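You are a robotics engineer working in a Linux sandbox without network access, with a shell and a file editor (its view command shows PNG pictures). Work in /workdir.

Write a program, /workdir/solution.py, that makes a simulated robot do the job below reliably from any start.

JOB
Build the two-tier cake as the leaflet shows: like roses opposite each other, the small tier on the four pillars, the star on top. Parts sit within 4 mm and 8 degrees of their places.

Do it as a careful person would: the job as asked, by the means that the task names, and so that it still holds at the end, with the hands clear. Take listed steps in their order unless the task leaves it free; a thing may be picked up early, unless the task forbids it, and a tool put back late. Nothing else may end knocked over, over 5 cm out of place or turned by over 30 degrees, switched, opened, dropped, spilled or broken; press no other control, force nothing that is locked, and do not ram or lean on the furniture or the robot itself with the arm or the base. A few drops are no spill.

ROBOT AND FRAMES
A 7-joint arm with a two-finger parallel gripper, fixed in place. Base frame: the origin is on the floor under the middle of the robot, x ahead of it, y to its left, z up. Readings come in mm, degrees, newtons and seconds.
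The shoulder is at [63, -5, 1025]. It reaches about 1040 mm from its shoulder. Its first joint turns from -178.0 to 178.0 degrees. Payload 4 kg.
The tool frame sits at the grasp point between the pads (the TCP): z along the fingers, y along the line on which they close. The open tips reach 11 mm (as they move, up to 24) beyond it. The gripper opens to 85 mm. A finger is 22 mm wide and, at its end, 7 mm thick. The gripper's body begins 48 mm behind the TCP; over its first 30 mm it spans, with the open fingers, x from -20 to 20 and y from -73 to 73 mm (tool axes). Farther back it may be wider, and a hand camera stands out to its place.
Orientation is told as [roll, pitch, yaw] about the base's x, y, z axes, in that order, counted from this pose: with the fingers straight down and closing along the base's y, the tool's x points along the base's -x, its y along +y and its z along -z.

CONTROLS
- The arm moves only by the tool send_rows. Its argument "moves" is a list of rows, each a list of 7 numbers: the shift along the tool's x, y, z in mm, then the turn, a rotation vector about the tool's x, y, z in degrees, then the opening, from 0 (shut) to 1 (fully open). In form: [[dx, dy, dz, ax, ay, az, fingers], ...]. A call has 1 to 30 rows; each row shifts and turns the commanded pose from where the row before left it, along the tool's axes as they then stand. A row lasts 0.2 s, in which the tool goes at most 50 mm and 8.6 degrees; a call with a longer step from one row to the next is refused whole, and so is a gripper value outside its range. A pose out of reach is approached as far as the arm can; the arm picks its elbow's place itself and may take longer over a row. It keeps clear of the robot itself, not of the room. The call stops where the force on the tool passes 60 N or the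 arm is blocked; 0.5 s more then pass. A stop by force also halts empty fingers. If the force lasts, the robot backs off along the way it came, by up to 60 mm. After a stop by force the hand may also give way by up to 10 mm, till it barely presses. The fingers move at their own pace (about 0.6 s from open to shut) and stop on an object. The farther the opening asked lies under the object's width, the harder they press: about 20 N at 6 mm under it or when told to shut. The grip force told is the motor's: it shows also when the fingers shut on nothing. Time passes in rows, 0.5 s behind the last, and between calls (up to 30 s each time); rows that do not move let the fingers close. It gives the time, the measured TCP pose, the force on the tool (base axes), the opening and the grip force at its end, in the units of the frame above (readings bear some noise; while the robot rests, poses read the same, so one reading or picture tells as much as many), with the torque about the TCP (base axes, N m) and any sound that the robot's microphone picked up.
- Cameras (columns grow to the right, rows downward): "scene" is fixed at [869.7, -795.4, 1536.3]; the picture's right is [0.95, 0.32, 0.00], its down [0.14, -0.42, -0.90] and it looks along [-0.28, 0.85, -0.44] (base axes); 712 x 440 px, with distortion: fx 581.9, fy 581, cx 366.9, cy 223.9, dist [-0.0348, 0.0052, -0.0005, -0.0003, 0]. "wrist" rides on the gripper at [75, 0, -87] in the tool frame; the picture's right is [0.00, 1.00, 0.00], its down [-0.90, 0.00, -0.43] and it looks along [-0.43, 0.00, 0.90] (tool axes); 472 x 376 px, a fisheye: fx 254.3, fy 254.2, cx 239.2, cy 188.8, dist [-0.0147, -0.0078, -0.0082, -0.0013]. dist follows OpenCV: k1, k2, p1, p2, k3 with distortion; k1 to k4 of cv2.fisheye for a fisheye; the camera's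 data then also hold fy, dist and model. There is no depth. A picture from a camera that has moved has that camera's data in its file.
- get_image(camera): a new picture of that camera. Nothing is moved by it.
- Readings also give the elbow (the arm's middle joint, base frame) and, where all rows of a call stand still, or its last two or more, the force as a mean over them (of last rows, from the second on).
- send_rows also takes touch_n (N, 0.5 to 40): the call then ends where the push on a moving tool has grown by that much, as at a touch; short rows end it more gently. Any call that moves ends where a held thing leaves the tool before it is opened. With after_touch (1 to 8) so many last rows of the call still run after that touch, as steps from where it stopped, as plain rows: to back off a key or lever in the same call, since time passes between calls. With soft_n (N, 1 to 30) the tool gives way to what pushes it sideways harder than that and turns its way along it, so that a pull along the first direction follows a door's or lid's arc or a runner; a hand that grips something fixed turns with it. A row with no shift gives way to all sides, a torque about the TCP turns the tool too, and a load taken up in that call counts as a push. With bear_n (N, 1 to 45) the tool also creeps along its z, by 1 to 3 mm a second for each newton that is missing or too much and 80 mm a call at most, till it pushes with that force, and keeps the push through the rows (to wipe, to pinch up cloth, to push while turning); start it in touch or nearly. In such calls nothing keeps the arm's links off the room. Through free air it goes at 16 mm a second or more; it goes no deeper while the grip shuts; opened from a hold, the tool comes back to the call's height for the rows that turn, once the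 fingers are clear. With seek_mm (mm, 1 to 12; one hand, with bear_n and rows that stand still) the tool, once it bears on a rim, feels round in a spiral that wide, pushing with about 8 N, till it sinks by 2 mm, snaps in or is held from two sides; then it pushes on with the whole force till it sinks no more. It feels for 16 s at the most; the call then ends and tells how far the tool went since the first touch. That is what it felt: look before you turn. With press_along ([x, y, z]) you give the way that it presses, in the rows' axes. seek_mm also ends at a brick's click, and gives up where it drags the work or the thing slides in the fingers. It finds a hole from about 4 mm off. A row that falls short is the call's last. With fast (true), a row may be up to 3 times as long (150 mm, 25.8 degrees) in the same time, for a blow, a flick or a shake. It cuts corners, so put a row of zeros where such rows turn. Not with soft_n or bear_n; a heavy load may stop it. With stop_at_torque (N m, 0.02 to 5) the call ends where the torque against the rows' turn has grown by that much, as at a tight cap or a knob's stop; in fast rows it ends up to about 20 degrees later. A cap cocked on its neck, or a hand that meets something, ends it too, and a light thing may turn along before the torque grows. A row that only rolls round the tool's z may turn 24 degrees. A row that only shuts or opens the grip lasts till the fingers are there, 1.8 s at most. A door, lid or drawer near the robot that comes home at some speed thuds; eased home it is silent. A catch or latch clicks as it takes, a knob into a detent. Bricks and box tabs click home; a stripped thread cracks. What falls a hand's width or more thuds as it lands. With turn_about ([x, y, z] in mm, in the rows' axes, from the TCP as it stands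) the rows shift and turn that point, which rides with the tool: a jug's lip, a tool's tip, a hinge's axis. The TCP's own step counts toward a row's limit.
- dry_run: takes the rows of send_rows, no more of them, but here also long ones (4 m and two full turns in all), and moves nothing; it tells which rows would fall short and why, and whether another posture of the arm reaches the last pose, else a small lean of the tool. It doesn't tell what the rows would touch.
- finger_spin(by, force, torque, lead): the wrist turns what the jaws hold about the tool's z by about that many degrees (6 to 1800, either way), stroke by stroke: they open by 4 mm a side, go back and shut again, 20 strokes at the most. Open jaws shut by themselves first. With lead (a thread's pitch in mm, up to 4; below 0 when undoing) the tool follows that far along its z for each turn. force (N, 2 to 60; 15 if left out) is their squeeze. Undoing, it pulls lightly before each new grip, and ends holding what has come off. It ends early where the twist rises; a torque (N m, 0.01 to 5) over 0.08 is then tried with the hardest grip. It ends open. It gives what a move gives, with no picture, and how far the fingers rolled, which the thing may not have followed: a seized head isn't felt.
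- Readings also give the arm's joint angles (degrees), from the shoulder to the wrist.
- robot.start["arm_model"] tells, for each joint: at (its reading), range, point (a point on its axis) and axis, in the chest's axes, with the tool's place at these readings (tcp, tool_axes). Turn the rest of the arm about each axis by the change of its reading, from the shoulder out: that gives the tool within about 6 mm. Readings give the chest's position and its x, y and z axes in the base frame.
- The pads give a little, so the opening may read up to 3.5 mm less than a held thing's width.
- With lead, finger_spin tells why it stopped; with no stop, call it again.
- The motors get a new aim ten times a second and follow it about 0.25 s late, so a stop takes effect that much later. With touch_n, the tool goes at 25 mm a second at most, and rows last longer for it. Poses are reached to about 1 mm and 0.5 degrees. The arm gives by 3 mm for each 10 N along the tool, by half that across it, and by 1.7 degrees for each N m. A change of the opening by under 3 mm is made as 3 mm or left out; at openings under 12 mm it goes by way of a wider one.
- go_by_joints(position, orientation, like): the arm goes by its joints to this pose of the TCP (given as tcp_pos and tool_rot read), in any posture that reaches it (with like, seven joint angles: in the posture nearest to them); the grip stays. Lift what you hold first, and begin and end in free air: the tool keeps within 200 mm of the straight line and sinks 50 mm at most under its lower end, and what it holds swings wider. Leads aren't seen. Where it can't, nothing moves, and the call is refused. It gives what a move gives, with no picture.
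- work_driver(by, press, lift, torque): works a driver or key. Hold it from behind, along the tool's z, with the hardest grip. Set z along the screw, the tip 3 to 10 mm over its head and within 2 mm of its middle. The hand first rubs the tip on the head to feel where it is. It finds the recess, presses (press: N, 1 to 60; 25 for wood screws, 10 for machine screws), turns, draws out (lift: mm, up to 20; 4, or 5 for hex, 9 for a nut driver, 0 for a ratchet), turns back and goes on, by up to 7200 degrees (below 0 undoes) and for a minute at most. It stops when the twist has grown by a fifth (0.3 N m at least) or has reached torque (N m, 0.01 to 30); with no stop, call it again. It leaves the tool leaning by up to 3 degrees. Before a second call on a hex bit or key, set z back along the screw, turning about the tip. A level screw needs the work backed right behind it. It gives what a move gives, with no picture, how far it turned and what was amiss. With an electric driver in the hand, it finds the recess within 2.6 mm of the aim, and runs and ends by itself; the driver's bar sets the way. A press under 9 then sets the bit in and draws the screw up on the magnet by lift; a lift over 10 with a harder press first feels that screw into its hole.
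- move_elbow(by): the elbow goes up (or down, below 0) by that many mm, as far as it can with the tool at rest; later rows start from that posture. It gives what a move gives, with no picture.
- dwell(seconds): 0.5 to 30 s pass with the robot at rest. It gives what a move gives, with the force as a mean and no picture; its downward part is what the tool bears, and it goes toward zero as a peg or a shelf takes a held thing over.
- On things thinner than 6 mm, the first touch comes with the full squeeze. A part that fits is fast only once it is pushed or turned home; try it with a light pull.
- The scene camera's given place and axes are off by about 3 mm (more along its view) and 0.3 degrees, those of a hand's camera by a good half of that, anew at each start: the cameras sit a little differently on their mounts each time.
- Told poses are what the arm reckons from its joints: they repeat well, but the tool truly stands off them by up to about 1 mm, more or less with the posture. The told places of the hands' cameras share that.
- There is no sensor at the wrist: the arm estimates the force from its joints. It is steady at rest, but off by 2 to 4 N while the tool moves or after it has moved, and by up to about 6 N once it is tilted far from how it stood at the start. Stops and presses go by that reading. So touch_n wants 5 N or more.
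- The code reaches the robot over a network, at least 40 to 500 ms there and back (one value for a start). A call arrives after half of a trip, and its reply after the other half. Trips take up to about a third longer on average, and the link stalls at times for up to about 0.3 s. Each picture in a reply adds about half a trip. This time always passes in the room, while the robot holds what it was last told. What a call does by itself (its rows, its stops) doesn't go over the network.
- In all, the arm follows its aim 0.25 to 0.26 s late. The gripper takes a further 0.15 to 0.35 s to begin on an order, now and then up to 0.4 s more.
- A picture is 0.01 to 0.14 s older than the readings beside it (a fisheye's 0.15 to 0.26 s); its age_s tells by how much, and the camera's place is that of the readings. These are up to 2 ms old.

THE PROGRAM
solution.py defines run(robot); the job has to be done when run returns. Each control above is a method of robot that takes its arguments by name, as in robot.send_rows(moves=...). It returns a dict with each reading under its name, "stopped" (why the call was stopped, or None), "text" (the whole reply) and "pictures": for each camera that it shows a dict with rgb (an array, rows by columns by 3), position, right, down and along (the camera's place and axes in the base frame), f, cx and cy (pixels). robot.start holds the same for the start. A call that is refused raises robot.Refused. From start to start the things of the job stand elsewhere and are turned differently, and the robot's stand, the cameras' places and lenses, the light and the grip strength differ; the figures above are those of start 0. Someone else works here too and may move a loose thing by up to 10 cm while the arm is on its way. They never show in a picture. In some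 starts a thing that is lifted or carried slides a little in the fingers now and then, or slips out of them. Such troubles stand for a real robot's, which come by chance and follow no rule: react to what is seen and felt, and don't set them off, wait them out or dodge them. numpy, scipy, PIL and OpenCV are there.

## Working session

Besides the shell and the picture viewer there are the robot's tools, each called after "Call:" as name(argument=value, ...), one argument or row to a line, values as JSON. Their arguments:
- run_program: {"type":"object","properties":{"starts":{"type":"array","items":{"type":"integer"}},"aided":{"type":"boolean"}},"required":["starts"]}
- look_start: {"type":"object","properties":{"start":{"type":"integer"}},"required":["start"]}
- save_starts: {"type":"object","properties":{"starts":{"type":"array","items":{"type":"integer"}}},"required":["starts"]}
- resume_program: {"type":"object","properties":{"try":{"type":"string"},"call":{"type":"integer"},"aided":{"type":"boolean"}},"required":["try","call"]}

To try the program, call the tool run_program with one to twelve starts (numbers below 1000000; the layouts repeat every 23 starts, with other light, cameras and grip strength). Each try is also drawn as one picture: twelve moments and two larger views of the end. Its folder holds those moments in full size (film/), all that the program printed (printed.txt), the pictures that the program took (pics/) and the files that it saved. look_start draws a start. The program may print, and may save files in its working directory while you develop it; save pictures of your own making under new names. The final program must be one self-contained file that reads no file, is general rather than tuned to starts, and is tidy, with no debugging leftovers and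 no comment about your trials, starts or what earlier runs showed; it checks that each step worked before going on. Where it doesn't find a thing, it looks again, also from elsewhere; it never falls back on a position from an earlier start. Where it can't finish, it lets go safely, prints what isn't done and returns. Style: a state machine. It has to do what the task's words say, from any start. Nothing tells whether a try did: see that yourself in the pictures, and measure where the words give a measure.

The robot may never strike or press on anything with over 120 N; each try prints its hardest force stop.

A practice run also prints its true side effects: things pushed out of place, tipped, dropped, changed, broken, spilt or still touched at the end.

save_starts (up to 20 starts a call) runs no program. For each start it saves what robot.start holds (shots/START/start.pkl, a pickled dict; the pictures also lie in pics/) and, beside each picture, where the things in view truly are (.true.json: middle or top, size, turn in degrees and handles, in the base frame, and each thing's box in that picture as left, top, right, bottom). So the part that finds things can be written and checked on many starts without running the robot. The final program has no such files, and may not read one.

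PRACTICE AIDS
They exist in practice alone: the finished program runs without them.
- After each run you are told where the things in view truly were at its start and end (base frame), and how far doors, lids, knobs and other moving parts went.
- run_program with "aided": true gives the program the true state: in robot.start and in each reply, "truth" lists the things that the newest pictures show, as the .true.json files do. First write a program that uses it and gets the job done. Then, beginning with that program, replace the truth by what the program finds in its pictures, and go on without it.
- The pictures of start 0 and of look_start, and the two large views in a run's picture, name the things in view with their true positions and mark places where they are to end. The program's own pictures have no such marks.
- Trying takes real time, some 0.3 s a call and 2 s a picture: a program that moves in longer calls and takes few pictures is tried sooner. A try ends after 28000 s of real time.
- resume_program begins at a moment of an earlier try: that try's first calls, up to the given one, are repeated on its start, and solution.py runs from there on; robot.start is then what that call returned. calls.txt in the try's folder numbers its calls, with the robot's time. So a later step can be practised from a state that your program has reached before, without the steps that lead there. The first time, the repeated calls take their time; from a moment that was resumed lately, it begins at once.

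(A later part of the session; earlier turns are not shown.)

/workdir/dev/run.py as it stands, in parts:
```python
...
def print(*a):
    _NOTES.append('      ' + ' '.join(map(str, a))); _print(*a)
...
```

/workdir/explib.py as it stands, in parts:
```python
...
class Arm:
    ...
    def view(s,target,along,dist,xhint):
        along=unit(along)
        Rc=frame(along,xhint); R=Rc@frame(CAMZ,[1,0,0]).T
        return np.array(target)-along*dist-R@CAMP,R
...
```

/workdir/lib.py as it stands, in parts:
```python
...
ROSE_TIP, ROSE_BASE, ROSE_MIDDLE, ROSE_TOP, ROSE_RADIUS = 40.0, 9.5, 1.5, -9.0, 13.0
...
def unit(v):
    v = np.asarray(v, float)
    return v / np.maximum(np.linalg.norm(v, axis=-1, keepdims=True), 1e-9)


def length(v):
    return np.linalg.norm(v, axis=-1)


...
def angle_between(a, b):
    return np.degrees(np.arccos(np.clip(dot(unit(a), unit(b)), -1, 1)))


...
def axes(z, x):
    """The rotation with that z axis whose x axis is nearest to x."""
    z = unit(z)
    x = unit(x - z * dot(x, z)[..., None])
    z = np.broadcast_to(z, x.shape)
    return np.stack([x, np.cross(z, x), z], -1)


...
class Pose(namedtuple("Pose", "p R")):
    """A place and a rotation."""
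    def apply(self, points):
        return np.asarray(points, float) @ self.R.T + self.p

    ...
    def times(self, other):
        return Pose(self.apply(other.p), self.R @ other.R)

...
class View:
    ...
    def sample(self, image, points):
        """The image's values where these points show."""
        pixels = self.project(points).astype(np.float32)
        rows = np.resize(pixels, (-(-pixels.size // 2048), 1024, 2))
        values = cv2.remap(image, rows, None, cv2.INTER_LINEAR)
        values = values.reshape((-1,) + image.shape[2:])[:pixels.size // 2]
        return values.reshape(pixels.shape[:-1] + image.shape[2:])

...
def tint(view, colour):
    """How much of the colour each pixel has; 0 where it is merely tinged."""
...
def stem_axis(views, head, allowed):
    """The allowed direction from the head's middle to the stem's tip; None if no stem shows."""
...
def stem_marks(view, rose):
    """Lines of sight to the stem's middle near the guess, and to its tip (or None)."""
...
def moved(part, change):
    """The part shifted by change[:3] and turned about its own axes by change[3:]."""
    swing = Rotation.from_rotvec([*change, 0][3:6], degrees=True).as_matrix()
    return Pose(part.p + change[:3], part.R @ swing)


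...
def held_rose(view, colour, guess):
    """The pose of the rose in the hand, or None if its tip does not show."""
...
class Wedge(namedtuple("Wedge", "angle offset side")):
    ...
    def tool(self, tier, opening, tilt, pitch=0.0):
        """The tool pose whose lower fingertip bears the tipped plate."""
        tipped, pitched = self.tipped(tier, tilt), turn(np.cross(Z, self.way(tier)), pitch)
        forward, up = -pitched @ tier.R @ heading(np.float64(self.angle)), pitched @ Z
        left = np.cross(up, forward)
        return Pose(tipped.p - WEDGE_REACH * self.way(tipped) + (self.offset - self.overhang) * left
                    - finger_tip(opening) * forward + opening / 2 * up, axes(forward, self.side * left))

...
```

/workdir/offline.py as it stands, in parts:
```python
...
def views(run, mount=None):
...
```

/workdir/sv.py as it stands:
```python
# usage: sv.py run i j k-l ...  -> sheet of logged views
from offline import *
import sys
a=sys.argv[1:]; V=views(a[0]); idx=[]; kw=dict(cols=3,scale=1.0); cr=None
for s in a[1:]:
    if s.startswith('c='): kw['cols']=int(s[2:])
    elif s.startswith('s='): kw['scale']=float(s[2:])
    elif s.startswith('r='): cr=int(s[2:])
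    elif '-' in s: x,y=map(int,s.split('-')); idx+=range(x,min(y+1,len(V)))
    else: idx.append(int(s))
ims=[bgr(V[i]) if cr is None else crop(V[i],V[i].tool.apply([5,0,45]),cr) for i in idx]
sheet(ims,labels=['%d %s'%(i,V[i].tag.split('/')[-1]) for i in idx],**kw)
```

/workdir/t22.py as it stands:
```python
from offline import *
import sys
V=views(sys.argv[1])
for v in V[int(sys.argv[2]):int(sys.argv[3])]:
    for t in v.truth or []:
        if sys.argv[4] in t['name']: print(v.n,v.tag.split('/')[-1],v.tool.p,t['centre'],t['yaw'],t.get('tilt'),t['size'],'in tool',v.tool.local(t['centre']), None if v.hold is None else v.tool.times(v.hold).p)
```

```bash
cd /workdir && grep -h "there" runs/035_start*/notes.txt | grep -v "no place" | tr -d ' \n' | sed 's/there/ /g'; echo; cat > t33.py <<'E'
from offline import *
import sys
def root_ray(view, rose, marks):
    start = view.eye + marks[0] * length(rose.apply(25*Z) - view.eye)
    points = start - np.arange(0, 24, 0.25)[:, None] * rose.axis
    amounts = view.sample(tint(view, "green"), points)
    fades = amounts < 0.4 * amounts[0]
    return unit(points[fades.argmax()] - view.eye) if fades.any() else None
def held2(view, guess, RB=ROSE_BASE):
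    axis = stem_axis([view], guess.p, lambda ways: angle_between(ways, guess.axis) < 35)
    if axis is None: return None
    rose = Pose(guess.p, axes(axis, guess.R[:, 0]))
    stem, tip = stem_marks(view, rose)
    if tip is None: return None
    root = root_ray(view, rose, stem[len(stem)//2:])
    eye=view.eye
    def misses(values):
        pose = moved(guess, values)
        rim = pose.p + RB * pose.axis + ROSE_RADIUS * axes(pose.axis, eye - pose.p)[:, 0]
        return np.concatenate([values / [2,2,2,15,15], np.cross(root, rim - eye) / 0.5,
             stem @ unit(np.cross(pose.p - eye, pose.axis)) * length(pose.p - eye) / 0.5,
             np.cross(tip, pose.p + (ROSE_TIP - 0.5) * pose.axis - eye) / 0.4])
    return moved(guess, least_squares(misses, np.zeros(5), loss="soft_l1", f_scale=2.0).x)
if __name__=='__main__':
  R=[]
  for d in sorted(glob.glob('runs/03[345]_*')):
    try: V=views(d)
    except Exception: continue
    for k,v in enumerate(V):
        if v.hold is None or 'rose' not in (v.step or '') or not v.tag.endswith('insert') or not v.truth or V[k-1].tag.endswith(('insert','recover')): continue
        g=v.tool.times(v.hold); col=v.step.split()[1]
        ts=[t for t in v.truth if 'rose' in t['name']]
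        if not ts: continue
        t=min(ts,key=lambda t:length(t['centre']-g.p))
        F=axes(g.p-v.eye,v.tool.R[:,0]); row=[]
        for r in [g,held_rose(v,col,g)]+[held2(v,g,b) for b in (7.5,8.5,9.5)]:
            if r is None: row.append([np.nan]*5); continue
            e=F.T@(r.apply(15.5*Z)-t['centre']); sl=np.degrees(np.arcsin(r.axis@g.R[:,0]))
            row.append([*e,angle_between(r.axis,-Z)-t['tilt'],sl])
        R.append(row)
  R=np.array(R); print(len(R))
  for j,n in enumerate(['nominal','old','7.5','8.5','9.5']):
    a=R[:,j]; print(n,'nan',np.isnan(a[:,0]).sum(),'mean',np.nanmean(a,0),'sd',np.nanstd(a,0),'mad',1.48*np.nanmedian(np.abs(a-np.nanmedian(a,0)),0),'max',np.nanmax(np.abs(a),0))
E
python3 t33.py
```

```text
 0.45 0.43 0.44 0.23 0.21 0.24 0.23 0.23 0.24 0.43 0.44 0.41 0.42 0.65 0.37 0.43 0.42 0.41 0.65 0.42 0.37 0.39 0.39 0.6 0.44 0.4 0.43 0.46 0.39 0.41 0.42 0.49 0.62 0.45 0.44 0.4 0.45 0.64 0.66 0.61
49
nominal nan 0 mean [ 0.2 -0.1 -0.  -1.  -0. ] sd [1.2 0.5 1.  1.  0. ] mad [1.1 0.5 0.9 1.1 0. ] max [2.7 1.5 3.1 3.9 0. ]
old nan 0 mean [ 0.1  0.1 -0.3  1.1  0.6] sd [1.3 0.6 1.7 4.3 4.8] mad [0.6 0.6 0.9 1.1 1.7] max [ 6.5  1.7  9.9 29.4 31.5]
7.5 nan 0 mean [ 0.8  0.1  0.3  1.1 -1.9] sd [0.8 0.5 0.9 1.9 1.9] mad [0.5 0.5 0.7 2.1 2.3] max [2.6 1.5 2.5 4.7 5.6]
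8.5 nan 0 mean [ 0.3  0.1  0.   0.5 -0.4] sd [0.8 0.5 0.9 1.5 1.9] mad [0.5 0.5 0.7 1.8 2.3] max [2.3 1.5 2.3 3.1 4.5]
9.5 nan 0 mean [-0.2  0.  -0.3  0.7  1.1] sd [0.8 0.5 0.9 1.3 1.9] mad [0.5 0.6 0.6 1.  2.2] max [2.8 1.5 2.3 4.1 6.2]
```

```bash
cd /workdir && python3 t22.py 035_start1 90 93 pillar | grep " 861" | cut -c1-120; python3 sv.py 035_start1 90 92 94 c=3 s=0.9; ls runs/035_start1/film | tail -3
```

```text
90 pick [ 454.2  234.6 1006.7] [595.0, 342.0, 861.0] -179.0 90 [22.0, 22.0, 130.0] in tool [  23.3 -175.5  145.8] None
91 recover [454.5 233.9 961.6] [595.0, 342.0, 861.0] -179.0 90 [22.0, 22.0, 130.0] in tool [  22.6 -175.8  100.6] None
92 pick [ 454.4  234.3 1006.5] [595.0, 342.0, 861.0] -179.0 90 [22.0, 22.0, 130.0] in tool [  22.8 -175.6  145.5] None
09_430s.png
10_590s.png
11_661s.png
```

View /workdir/v/a.png

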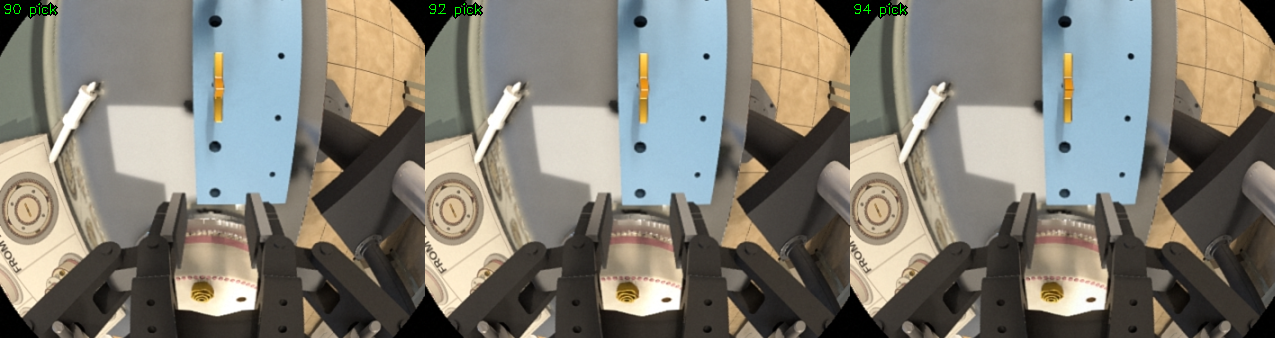

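```bash
cd /workdir && cat mk.sh && wc -l src/*.py && cat src/a_head.py src/b_cam.py src/c_model.py src/d_arm.py
```

```text
#!/bin/bash
# usage: mk.sh [extra files]  -> solution.py (and lib.py for offline use)
cd /workdir; cat src/[a-w]_*.py > lib.py; cat lib.py "$@" > solution.py; python3 -m py_compile solution.py
   182 src/a_head.py
    82 src/b_cam.py
   206 src/c_model.py
   100 src/d_arm.py
   261 src/e_see.py
   336 src/f_parts.py
   488 src/g_plan.py
   610 src/h_job.py
     4 src/z_run.py
  2269 total
"""Builds the two-tier cake of the leaflet: roses, pillars, small tier, star.

Lengths are in mm, angles in degrees, places in the robot's base frame unless noted.
"""
import enum
import functools
import itertools
from collections import namedtuple

import cv2
import numpy as np
from scipy import ndimage
from scipy.optimize import least_squares
from scipy.spatial.transform import Rotation

# --------------------------------------------------------------------------------------
# Dimensions of the kit and of the hand
# --------------------------------------------------------------------------------------
COUNTER_HEIGHT = 850.0          # nominal; measured anew from the large tier
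CAKE_HEIGHT, CAKE_RADIUS, BOARD_RADIUS = 82.0, 101.0, 125.0
ROSE_HOLES = [(78.0, 0), (0, 78.0), (-78.0, 0), (0, -78.0)]
PILLAR_HOLES = [(46.7, 46.7), (-46.7, 46.7), (-46.7, -46.7), (46.7, -46.7)]
ROSE_HOLE, PILLAR_HOLE, PLATE_HOLE, STAR_HOLE = 6.9, 12.1, 10.3, 7.5    # diameters

# The bench frame has its origin on the counter under the star's socket in the rack,
# x along the rack, away from the cakes, and y towards the wall.
RACK_HEIGHT, SOCKET_DEPTH = 30.0, 25.0
RACK_OUTLINE = (-130.0, 130.0, -82.0, 21.0)
RACK_ROSE_SOCKETS = [(-90.0, -60.0), (-30.0, -60.0), (30.0, -60.0), (90.0, -60.0)]
RACK_PILLAR_SOCKETS = [(-112.0, 0), (-60.0, 0), (60.0, 0), (112.0, 0)]
COUNTER_FRONT, COUNTER_END = -124.0, -665.0
SEARCH_SPOTS = [(150, -50), (20, -50), (-110, -50), (-110, 80), (20, 80), (150, 80), (150, 210),
                (20, 210), (-110, 210), (-240, 100), (-240, -30), (-370, -30), (-370, 100)]
LEAFLET_WIDTH, LEAFLET_LENGTH, LEAFLET_LEAN = 420.0, 303.0, 29.0

# A part's own origin is the point by which it is gripped; its axis runs to its tip.
ROSE_TIP, ROSE_BASE, ROSE_MIDDLE, ROSE_TOP, ROSE_RADIUS = 40.0, 9.5, 1.5, -9.0, 13.0
PILLAR_TIP, PILLAR_BASE, PILLAR_CAP, PILLAR_TOP, PILLAR_RADIUS = 106.0, 36.0, -12.0, -24.0, 11.0
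STAR_TIP, STAR_RADIUS, STAR_NOTCH, STAR_THICKNESS = 72.0, 26.0, 11.0, 6.0
PLATE_RADIUS, PLATE_THICKNESS, STAND_HEIGHT, STAND_RADIUS = 82.0, 4.0, 45.0, 36.0
TIER_RADIUS, TIER_HEIGHT = 50.0, 52.0

FULL_OPENING, FINGER_WIDTH = 85.0, 22.0
SPARE_OPENING = 11.0            # how much wider than a part the fingers come and go
APPROACH, HOVER = 45.0, 20.0    # the last straight way to a part; a tip's height over its hole
MAST, MAST_RADIUS, LINK_RADIUS = np.array([-61.0, 174.0]), 30.0, 52.0    # on the robot's stand

X, Y, Z = np.eye(3)
FINGERS_DOWN = np.diag([-1.0, 1.0, -1.0])


class Trouble(Exception):
    """A step did not work; the state machine decides how to go on."""


# --------------------------------------------------------------------------------------
# Geometry
# --------------------------------------------------------------------------------------
def unit(v):
    v = np.asarray(v, float)
    return v / np.maximum(np.linalg.norm(v, axis=-1, keepdims=True), 1e-9)


def length(v):
    return np.linalg.norm(v, axis=-1)


def dot(a, b):
    return np.sum(a * b, axis=-1)


def sin(angle):
    return np.sin(np.radians(angle))


def cos(angle):
    return np.cos(np.radians(angle))


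def angle_between(a, b):
    return np.degrees(np.arccos(np.clip(dot(unit(a), unit(b)), -1, 1)))


def heading(angle):
    """The level direction at that angle from the base's x."""
    return np.stack([cos(angle), sin(angle), np.zeros_like(angle, float)], -1)


def bearing(v):
    return np.degrees(np.arctan2(v[..., 1], v[..., 0]))


def wrap(angle, period=360.0):
    return (angle + period / 2) % period - period / 2


def turn(axis, angle):
    return Rotation.from_rotvec(unit(axis) * np.asarray(angle, float)[..., None],
                                degrees=True).as_matrix()


def axes(z, x):
    """The rotation with that z axis whose x axis is nearest to x."""
    z = unit(z)
    x = unit(x - z * dot(x, z)[..., None])
    z = np.broadcast_to(z, x.shape)
    return np.stack([x, np.cross(z, x), z], -1)


def tilting(start, end):
    """The shortest rotation that takes the direction start to end."""
    return turn(np.cross(start, end) + 1e-9 * X, angle_between(start, end))


def to_segment(point, start, end):
    share = np.clip(dot(point - start, end - start) / (dot(end - start, end - start) + 1e-9), 0, 1)
    return length(start + share[..., None] * (end - start) - point)


def ring(radius, count=24):
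    return radius * heading(np.arange(count) * 360.0 / count)


def flat(points):
    """Points of a plane as points in space."""
    return np.pad(np.asarray(points, float), ((0, 0), (0, 1)))


class Pose(namedtuple("Pose", "p R")):
    """A place and a rotation."""

    def apply(self, points):
        return np.asarray(points, float) @ self.R.T + self.p

    def local(self, points):
        return (np.asarray(points, float) - self.p) @ self.R

    def times(self, other):
        return Pose(self.apply(other.p), self.R @ other.R)

    def inverse(self):
        return Pose(-self.p @ self.R, self.R.T)

    def shifted(self, by):
        return Pose(self.p + by, self.R)

    def turned(self, axis, angle, about):
        rotation = turn(axis, angle)
        return Pose(about + rotation @ (self.p - about), rotation @ self.R)

    def gap(self, other):
        """Distance and angle to another pose."""
        angle = Rotation.from_matrix(self.R.T @ other.R).magnitude()
        return length(other.p - self.p), np.degrees(angle)

    @property
    def yaw(self):
        return bearing(self.R[:, 0])

    @property
    def axis(self):
        return self.R[:, 2]


def level_pose(x, y, z, yaw):
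    return Pose(np.array([x, y, z], float), turn(Z, yaw))


def stacked(poses):
    return np.array([pose.p for pose in poses]), np.array([pose.R for pose in poses])


def line(start, goal, step=8.0, swing=4.0):
    """Poses along the straight way from start (left out) to goal."""
    distance, angle = start.gap(goal)
    count = int(max(1, np.ceil(distance / step), np.ceil(angle / swing)))
    shares = np.arange(1, count + 1)[:, None] / count
    whole = Rotation.from_matrix(start.R.T @ goal.R).as_rotvec()
    rotations = start.R @ Rotation.from_rotvec(shares * whole).as_matrix()
    return [Pose(p, R) for p, R in zip(start.p + shares * (goal.p - start.p), rotations)]


# --------------------------------------------------------------------------------------
# The wrist camera
# --------------------------------------------------------------------------------------
class View:
    """A fisheye picture. mount is the shared, calibrated error of the camera's seat."""

    def __init__(self, picture, tool, opening, mount):
        self.rgb = np.asarray(picture["rgb"], np.float32)
        self.tool, self.opening, self.mount = tool, opening, mount
        left, _, right = np.linalg.svd(
            np.column_stack([picture["right"], picture["down"], picture["along"]]))
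        self.told = Pose(np.array(picture["position"], float), left @ right)
        self.focal = np.array([picture["f"], picture["fy"]], float)
        self.centre = np.array([picture["cx"], picture["cy"]], float)
        self.lens = np.r_[np.asarray(picture["dist"], float)[::-1], 1.0]
        self.tints = {}

    @property
    def pose(self):
        error = Rotation.from_rotvec(self.mount[3:], degrees=True).as_matrix()
        return self.told.times(Pose(self.mount[:3], error))

    @property
    def eye(self):
        return self.told.apply(self.mount[:3])

    def project(self, points):
        q = self.pose.local(points)
        off_axis = np.maximum(np.hypot(q[..., 0], q[..., 1]), 1e-9)
        angle = np.arctan2(off_axis, q[..., 2])
        bent = angle * np.polyval(self.lens, np.minimum(angle, 1.2) ** 2)
        return q[..., :2] * (bent / off_axis)[..., None] * self.focal + self.centre

    def ray(self, pixels):
        offset = (np.asarray(pixels, float) - self.centre) / self.focal
        bent = angle = np.maximum(length(offset), 1e-9)
        for _ in range(10):
            angle = bent / np.polyval(self.lens, np.minimum(angle, 1.2) ** 2)
        return np.concatenate([offset * (np.sin(angle) / bent)[..., None],
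                               np.cos(angle)[..., None]], -1) @ self.pose.R.T

    def on_plane(self, pixels, point, normal=Z):
        rays = self.ray(pixels)
        return self.eye + rays * (dot(point - self.eye, normal) / dot(rays, normal))[..., None]

    def sample(self, image, points):
        """The image's values where these points show."""
        pixels = self.project(points).astype(np.float32)
        rows = np.resize(pixels, (-(-pixels.size // 2048), 1024, 2))
        values = cv2.remap(image, rows, None, cv2.INTER_LINEAR)
        values = values.reshape((-1,) + image.shape[2:])[:pixels.size // 2]
        return values.reshape(pixels.shape[:-1] + image.shape[2:])

    @property
    def unhidden(self):
        """1 where the picture shows the room, 0 on the hand and beyond the lens's rim."""
        if not hasattr(self, "_unhidden"):
            mask = np.zeros(self.rgb.shape[:2], np.float32)
            cv2.circle(mask, tuple(int(c) for c in self.centre), int(0.99 * self.focal[0]), 1.0, -1)
            mask[:2] = mask[-2:] = mask[:, :2] = mask[:, -2:] = 0
            for corners in finger_solids(self.opening):
                pixels = self.project(self.tool.apply(corners)).round().astype(np.int32)
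                cv2.fillConvexPoly(mask, cv2.convexHull(pixels), 0.0)
            self._unhidden = cv2.erode(mask, np.ones((3, 3), np.uint8))
        return self._unhidden

    def sees(self, points):
        return self.sample(self.unhidden, points) > 0.99

    def scale(self, point):
        """Pixels for each mm at that point."""
        return self.focal[0] / length(point - self.eye)


def intersect(eyes, rays):
    """The point nearest to all rays, and its largest distance from one."""
    eyes, rays = np.asarray(eyes), np.asarray(rays)
    across = np.eye(3) - rays[:, :, None] * rays[:, None, :]
    point = np.linalg.lstsq(across.sum(0), np.einsum("nij,nj->i", across, eyes), rcond=None)[0]
    return point, length(np.einsum("nij,nj->ni", across, point - eyes)).max()


# --------------------------------------------------------------------------------------
# Shapes of the hand and of the obstacles
# --------------------------------------------------------------------------------------
def finger_tip(opening):
    """How far the fingertips reach beyond the TCP."""
    return np.sqrt(57.0 ** 2 - (opening / 2 - 5.5) ** 2) - 32.0


def finger_sections(opening):
    """The links of the finger at +y: (half width along x, outline in y and z)."""
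    pad, tip = opening / 2, finger_tip(opening)
    elbow = (np.interp(opening, [0, 40, 85], [63, 68, 73]),
             np.interp(opening, [0, 40, 85], [-59, -75, -90]))
    return [
        (11.0, [(pad, tip), (pad + 7, tip), (pad + 7, tip - 38), (pad, tip - 38)]),
        (8.5, [(pad + 7, tip - 7), (pad + 13.5, tip - 7), (pad + 13.5, tip - 38),
               (pad + 7, tip - 38)]),
        (15.0, [(pad + 2, tip - 38), (pad + 14, tip - 37), (pad + 32, tip - 45),
                (pad + 33, tip - 56), (pad + 2, tip - 56)]),
        (19.5, [(pad + 2, tip - 56), (pad + 35, tip - 55), (elbow[0], elbow[1] + 4),
                (elbow[0] - 2, elbow[1] - 8), (30, -95), (8, -85)]),
    ]


def finger_solids(opening):
    """The corners of the convex pieces of both fingers and the palm, in the tool frame."""
    solids = [np.array(list(itertools.product((-12, 12), (-30, 30), (-48, -90))), float)]
    for (half, outline), side in itertools.product(finger_sections(opening), (-1, 1)):
        solids.append(np.array([(x, side * y, z) for x in (-half, half) for y, z in outline]))
    return solids


@functools.lru_cache(maxsize=64)
def hand_spheres(opening):
    """Rows of x, y, z and radius that cover the hand, its cameras and the last link."""
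    spheres = []
    for (half, outline), side in itertools.product(finger_sections(opening), (-1, 1)):
        for a, b in zip(outline, outline[1:] + outline[:1]):
            count = int(np.ceil(length(np.subtract(b, a)) / (9 if half < 12 else 14)))
            spheres += [(x, side * y, z, 0) for y, z in np.linspace(a, b, count, endpoint=False)
                        for x in (-half, 0, half)]
    spheres += [(0, y, -68, 21) for y in (-20, 0, 20)]
    spheres += [(0, 0, z, 39) for z in range(-105, -170, -16)]
    spheres += [(0, 0, z, 47) for z in range(-190, -330, -24)]
    spheres += [(x, y, z, 1) for x in (-56, -43, -30) for y in (-17, 0, 17)
                for z in (-80, -93, -106, -120)]
    spheres += [(80, y, -100, 21) for y in (-8, 8)] + [(52, 0, -118, 14)]
    spheres += [(x, y, -150, 20) for x in (45, 62) for y in (-30, -10, 10, 30)]
    return np.array(spheres, float)


class Box:
    def __init__(self, frame, xs, ys, zs):
        spans = np.array([xs, ys, zs], float)
        self.frame = Pose(frame.apply(spans.mean(1)), frame.R)
        self.half = np.abs(spans[:, 1] - spans[:, 0]) / 2

    def distance(self, points):
        beyond = np.abs(self.frame.local(points)) - self.half
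        return length(np.maximum(beyond, 0)) + np.minimum(beyond.max(-1), 0)


class Cylinder:
    def __init__(self, point, axis, radius, start, end):
        self.middle = point + axis * (start + end) / 2
        self.axis, self.radius, self.half = axis, radius, abs(end - start) / 2

    def distance(self, points):
        offset = points - self.middle
        along = offset @ self.axis
        out = np.sqrt(np.maximum(dot(offset, offset) - along ** 2, 0)) - self.radius
        up = np.abs(along) - self.half
        return np.hypot(np.maximum(out, 0), np.maximum(up, 0)) + np.minimum(np.maximum(out, up), 0)

    def edges(self, eye):
        """Points on the rims and flanks of a cylinder along z, and the way each edge runs."""
        offset = eye - self.middle
        half = np.degrees(np.arccos(min(self.radius / length(offset[:2]), 1.0)))
        for side in (-1, 1):
            flank = self.middle + self.radius * heading(bearing(offset) + side * half)
            for height in np.arange(1 - self.half, self.half, 1.5):
                yield flank + height * Z, Z
            for spoke in ring(self.radius, int(1.5 * self.radius)):
                yield self.middle + spoke + side * self.half * Z, unit(np.cross(Z, spoke))


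class FlatStar:
    """Five points about the origin in the x-z plane, one of them towards -z."""

    CORNERS = np.array([radius * turn(Y, 36.0 * index) @ -Z
                        for index, radius in enumerate([STAR_RADIUS, STAR_NOTCH] * 5)])

    def distance(self, points):
        angle = np.abs(wrap(np.degrees(np.arctan2(points[..., 0], -points[..., 2])), 72.0))
        folded = length(points[..., ::2])[..., None] * heading(angle)
        normal = unit(np.cross(STAR_NOTCH * heading(np.float64(36)) - STAR_RADIUS * X, Z))
        return np.maximum((folded - STAR_RADIUS * X) @ normal,
                          np.abs(points[..., 1]) - STAR_THICKNESS / 2)

    def edges(self, _eye):
        for corner, following in zip(self.CORNERS, np.roll(self.CORNERS, 1, axis=0)):
            for across in np.linspace(-0.4, 0.4, 9) * STAR_THICKNESS:
                yield corner + across * Y, Y
            for side, share in itertools.product((-0.5, 0.5), np.linspace(0.1, 0.9, 7)):
                yield (corner + share * (following - corner) + side * STAR_THICKNESS * Y,
                       unit(following - corner))


def clearance(solids, places, rotations, spheres):
    """For each tool pose, the least gap between the spheres and the solids."""
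    points = spheres[:, :3] @ np.swapaxes(rotations, 1, 2) + places[:, None]
    reach = (length(spheres[:, :3]) + spheres[:, 3]).max()
    least = np.full(len(places), 100.0)
    for solid in solids:
        near = (solid.distance(places) < reach + least) & (least > -5)
        if near.any():
            gaps = (solid.distance(points[near]) - spheres[:, 3]).min(1)
            least[near] = np.minimum(least[near], gaps)
    return least


# --------------------------------------------------------------------------------------
# The arm's reach
# --------------------------------------------------------------------------------------
class Kinematics:
    """The arm as ball joint, hinge and ball joint, passing in front of the mast or behind it.

    The elbow swivels up to that far from its top; the joints keep spare degrees from their ends."""

    FLANGE = np.diag([-1.0, -1.0, 1.0])

    def __init__(self, start, swivel=45.0, spare=4.0, behind=False):
        model = start["arm_model"]
        points = np.array(model["point"], float) + start["chest position"]
        self.shoulder = np.array([points[0, 0], points[0, 1], points[1, 2]])
        self.upper, self.fore = length(points[3] - points[1]), length(points[5] - points[3])
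        self.hand = length(np.add(model["tcp"], start["chest position"]) - points[5])
        self.limit = np.array(model["range"], float)[:, 1] - [0, 0, 0, 0, 6, 0, 3]
        self.swivels = np.arange(-swivel, swivel + 1, 15.0 if spare else 6.0)
        self.spare, self.behind = spare, behind

    def postures(self, places, rotations):
        """For each pose and swivel: the joint angles, and the room left at each of the limits."""
        wrist = (places - self.hand * rotations[:, :, 2])[:, None]
        span = length(wrist - self.shoulder)[..., None]
        along = (wrist - self.shoulder) / span
        up = unit(Z - along * along[..., 2:])
        near = np.clip((self.upper ** 2 + span ** 2 - self.fore ** 2) / (2 * self.upper * span),
                       -1, 1)
        swivel = self.swivels[None, :, None]
        upper = near * along + np.sqrt(1 - near ** 2) * (
            cos(swivel) * up + sin(swivel) * np.cross(along, up))
        elbow = self.shoulder + self.upper * upper
        fore = unit(wrist - elbow)
        hinge = unit(np.cross(upper, fore))
        frame = np.stack([np.cross(hinge, fore), hinge, fore], -1)
        m = np.swapaxes(frame, -1, -2) @ (rotations @ self.FLANGE)[:, None]

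        forward = np.where(self.behind | (dot(np.cross(Z, upper), hinge) > -1e-9), 1, -1)
        q1 = bearing(upper * forward[..., None])
        side = heading(q1 + 90)
        joints = np.stack([
            q1, angle_between(upper, Z) * forward,
            -np.degrees(np.arctan2(dot(np.cross(side, hinge), upper), dot(side, hinge))),
            angle_between(upper, fore), -bearing(m[..., :2, 2]),
            np.degrees(np.arccos(np.clip(m[..., 2, 2], -1, 1))),
            -np.degrees(np.arctan2(m[..., 2, 1], -m[..., 2, 0]))], -1)

        chain = np.array(np.broadcast_arrays(
            self.shoulder, elbow, wrist, wrist + 0.6 * (places[:, None] - wrist)))[..., :2]
        winding = wrap(np.diff(bearing(chain - MAST), axis=0)).sum(0)
        from_mast = to_segment(MAST, chain[:-1], chain[1:]).min(0) - MAST_RADIUS - LINK_RADIUS
        from_base = to_segment(self.shoulder[:2], chain[2], chain[3]) - 2 * LINK_RADIUS
        from_mast = np.where((winding < -60) == self.behind, from_mast, -150 - from_mast)
        if self.behind:
            joints[..., 0] %= 360
        return joints, np.concatenate([self.limit - np.abs(joints), np.stack([
            joints[..., 3] - 10, joints[..., 5] - 8, from_mast / 3, from_base / 3], -1)], -1) - self.spare

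    def solve(self, places, rotations):
        """Joint angles for each pose, and their strain: about 0 at ease, inf out of reach."""
        joints, room = self.postures(places, rotations)
        strain = np.exp(-np.maximum(room, 0) / 8).sum(-1) + (self.swivels / 45) ** 2
        strain[room.min(-1) < 0] = np.inf
        best, rows = strain.argmin(1), np.arange(len(places))
        return joints[rows, best], strain[rows, best]

    def strain(self, poses):
        return self.solve(*stacked(poses))[1]

    def margins(self, places, rotations):
        """For each pose, the room left at the nearest limit; below 0 it is out of reach."""
        return self.postures(places, rotations)[1].min(-1).max(-1)

    def tools(self, joints):
        """The tool's places and rotations at these joint angles."""
        places, rotations = self.shoulder, np.eye(3)
        for axis, angles, link in zip((Z, Y, -Z, Y, -Z, Y, -Z), np.transpose(joints),
                                      (0, self.upper, 0, self.fore, 0, self.hand, 0)):
            rotations = rotations @ turn(axis, angles)
            places = places + link * rotations[..., 2]
        return places, rotations @ self.FLANGE

    def outward(self, point):
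        return unit((point - self.shoulder) * [1, 1, 0])

# --------------------------------------------------------------------------------------
# Moving the arm
# --------------------------------------------------------------------------------------
class Arm:
    """The robot in absolute poses: pose is the measured one, aim the commanded one."""

    def __init__(self, robot):
        self.robot = robot
        self.kinematics = Kinematics(robot.start)
        self.mount = np.zeros(6)
        self.read(robot.start)
        self.aim = self.pose
        self.asked = min(self.opening, FULL_OPENING)
        self.camera = self.pose.inverse().times(
            View(robot.start["pictures"]["wrist"], self.pose, self.opening, self.mount).told)

    def read(self, reply):
        rotation = Rotation.from_euler("xyz", reply["tool_rot"], degrees=True).as_matrix()
        self.pose = Pose(np.array(reply["tcp_pos"], float), rotation @ FINGERS_DOWN)
        self.opening, self.squeeze = reply["grip_width"], reply["grip_force"]
        self.force = np.array(reply["ft_force"], float)
        self.joints = np.array(reply["joint angles"], float)
        self.stopped = reply.get("stopped")

    def rows(self, path):
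        result = []
        for before, after in zip([self.aim] + path, path):
            step = before.inverse().times(after)
            swing = Rotation.from_matrix(step.R).as_rotvec(degrees=True)
            result.append([float(v) for v in (*step.p, *swing, self.asked / FULL_OPENING)])
        return result

    def follow(self, path, **guard):
        """Goes through the poses, a row each. False if the arm was stopped or fell short."""
        path = path + path[-1:]
        for first in range(0, len(path), 30):
            piece = path[first:first + 30]
            self.read(self.robot.send_rows(moves=self.rows(piece), **guard))
            self.aim = piece[-1]
            distance, angle = self.pose.gap(self.aim)
            if self.stopped or distance > 6 or angle > 3:
                self.aim = self.pose
                return False
        return True

    def straight(self, goal, step=20.0, swing=6.0, **guard):
        return self.follow(line(self.aim, goal, step, swing), **guard)

    def glide(self, path, step=45.0, swing=8.0):
        """Follows a finely sampled path with a soft start and end."""
        gaps = np.array([a.gap(b) for a, b in zip([self.aim] + path, path)])
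        effort = np.r_[0, np.cumsum(np.maximum(gaps[:, 0] / step, gaps[:, 1] / swing) + 1e-6)]
        count = int(np.ceil(effort[-1])) + 3
        speeds = np.minimum(np.minimum(np.arange(1, count + 1), np.arange(count, 0, -1)) / 3, 1)
        poses, result = [self.aim] + path, []
        for mark in np.interp(np.cumsum(speeds) / speeds.sum() * effort[-1], effort,
                              np.arange(len(poses))):
            index = min(int(mark), len(path) - 1)
            step_between = poses[index].inverse().times(poses[index + 1])
            share = mark - index
            swing_between = Rotation.from_matrix(step_between.R).as_rotvec()
            result.append(poses[index].times(Pose(
                share * step_between.p, Rotation.from_rotvec(share * swing_between).as_matrix())))
        return self.follow(result)

    def reaches(self, path):
        """Asks the robot whether it can follow the path from its present posture."""
        picks = np.unique(np.linspace(0, len(path) - 1, min(len(path), 28)).round().astype(int))
        reply = self.robot.dry_run(moves=self.rows([path[i] for i in picks]))
        return "fall short" not in reply["text"]

    def jump(self, goal, like):
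        """Changes the posture; for free air only."""
        orientation = Rotation.from_matrix(goal.R @ FINGERS_DOWN).as_euler("xyz", degrees=True)
        try:
            self.read(self.robot.go_by_joints(position=goal.p.tolist(), like=[float(v) for v in like],
                                              orientation=orientation.tolist()))
        except self.robot.Refused:
            return False
        arrived = not self.stopped and self.pose.gap(goal)[0] < 6
        self.aim = goal if arrived else self.pose
        return arrived

    def hop(self, joints):
        return self.jump(Pose(*self.kinematics.tools(joints)), joints)

    def grip(self, opening):
        self.asked = float(np.clip(opening, 0, FULL_OPENING))
        self.read(self.robot.send_rows(moves=self.rows([self.aim])))

    def rest(self):
        self.read(self.robot.dwell(seconds=0.5))

    def look(self):
        picture = self.robot.get_image(camera="wrist")["pictures"]["wrist"]
        view = View(picture, self.pose, self.opening, self.mount)
        view.tool = view.told.times(self.camera.inverse())
        return view
```

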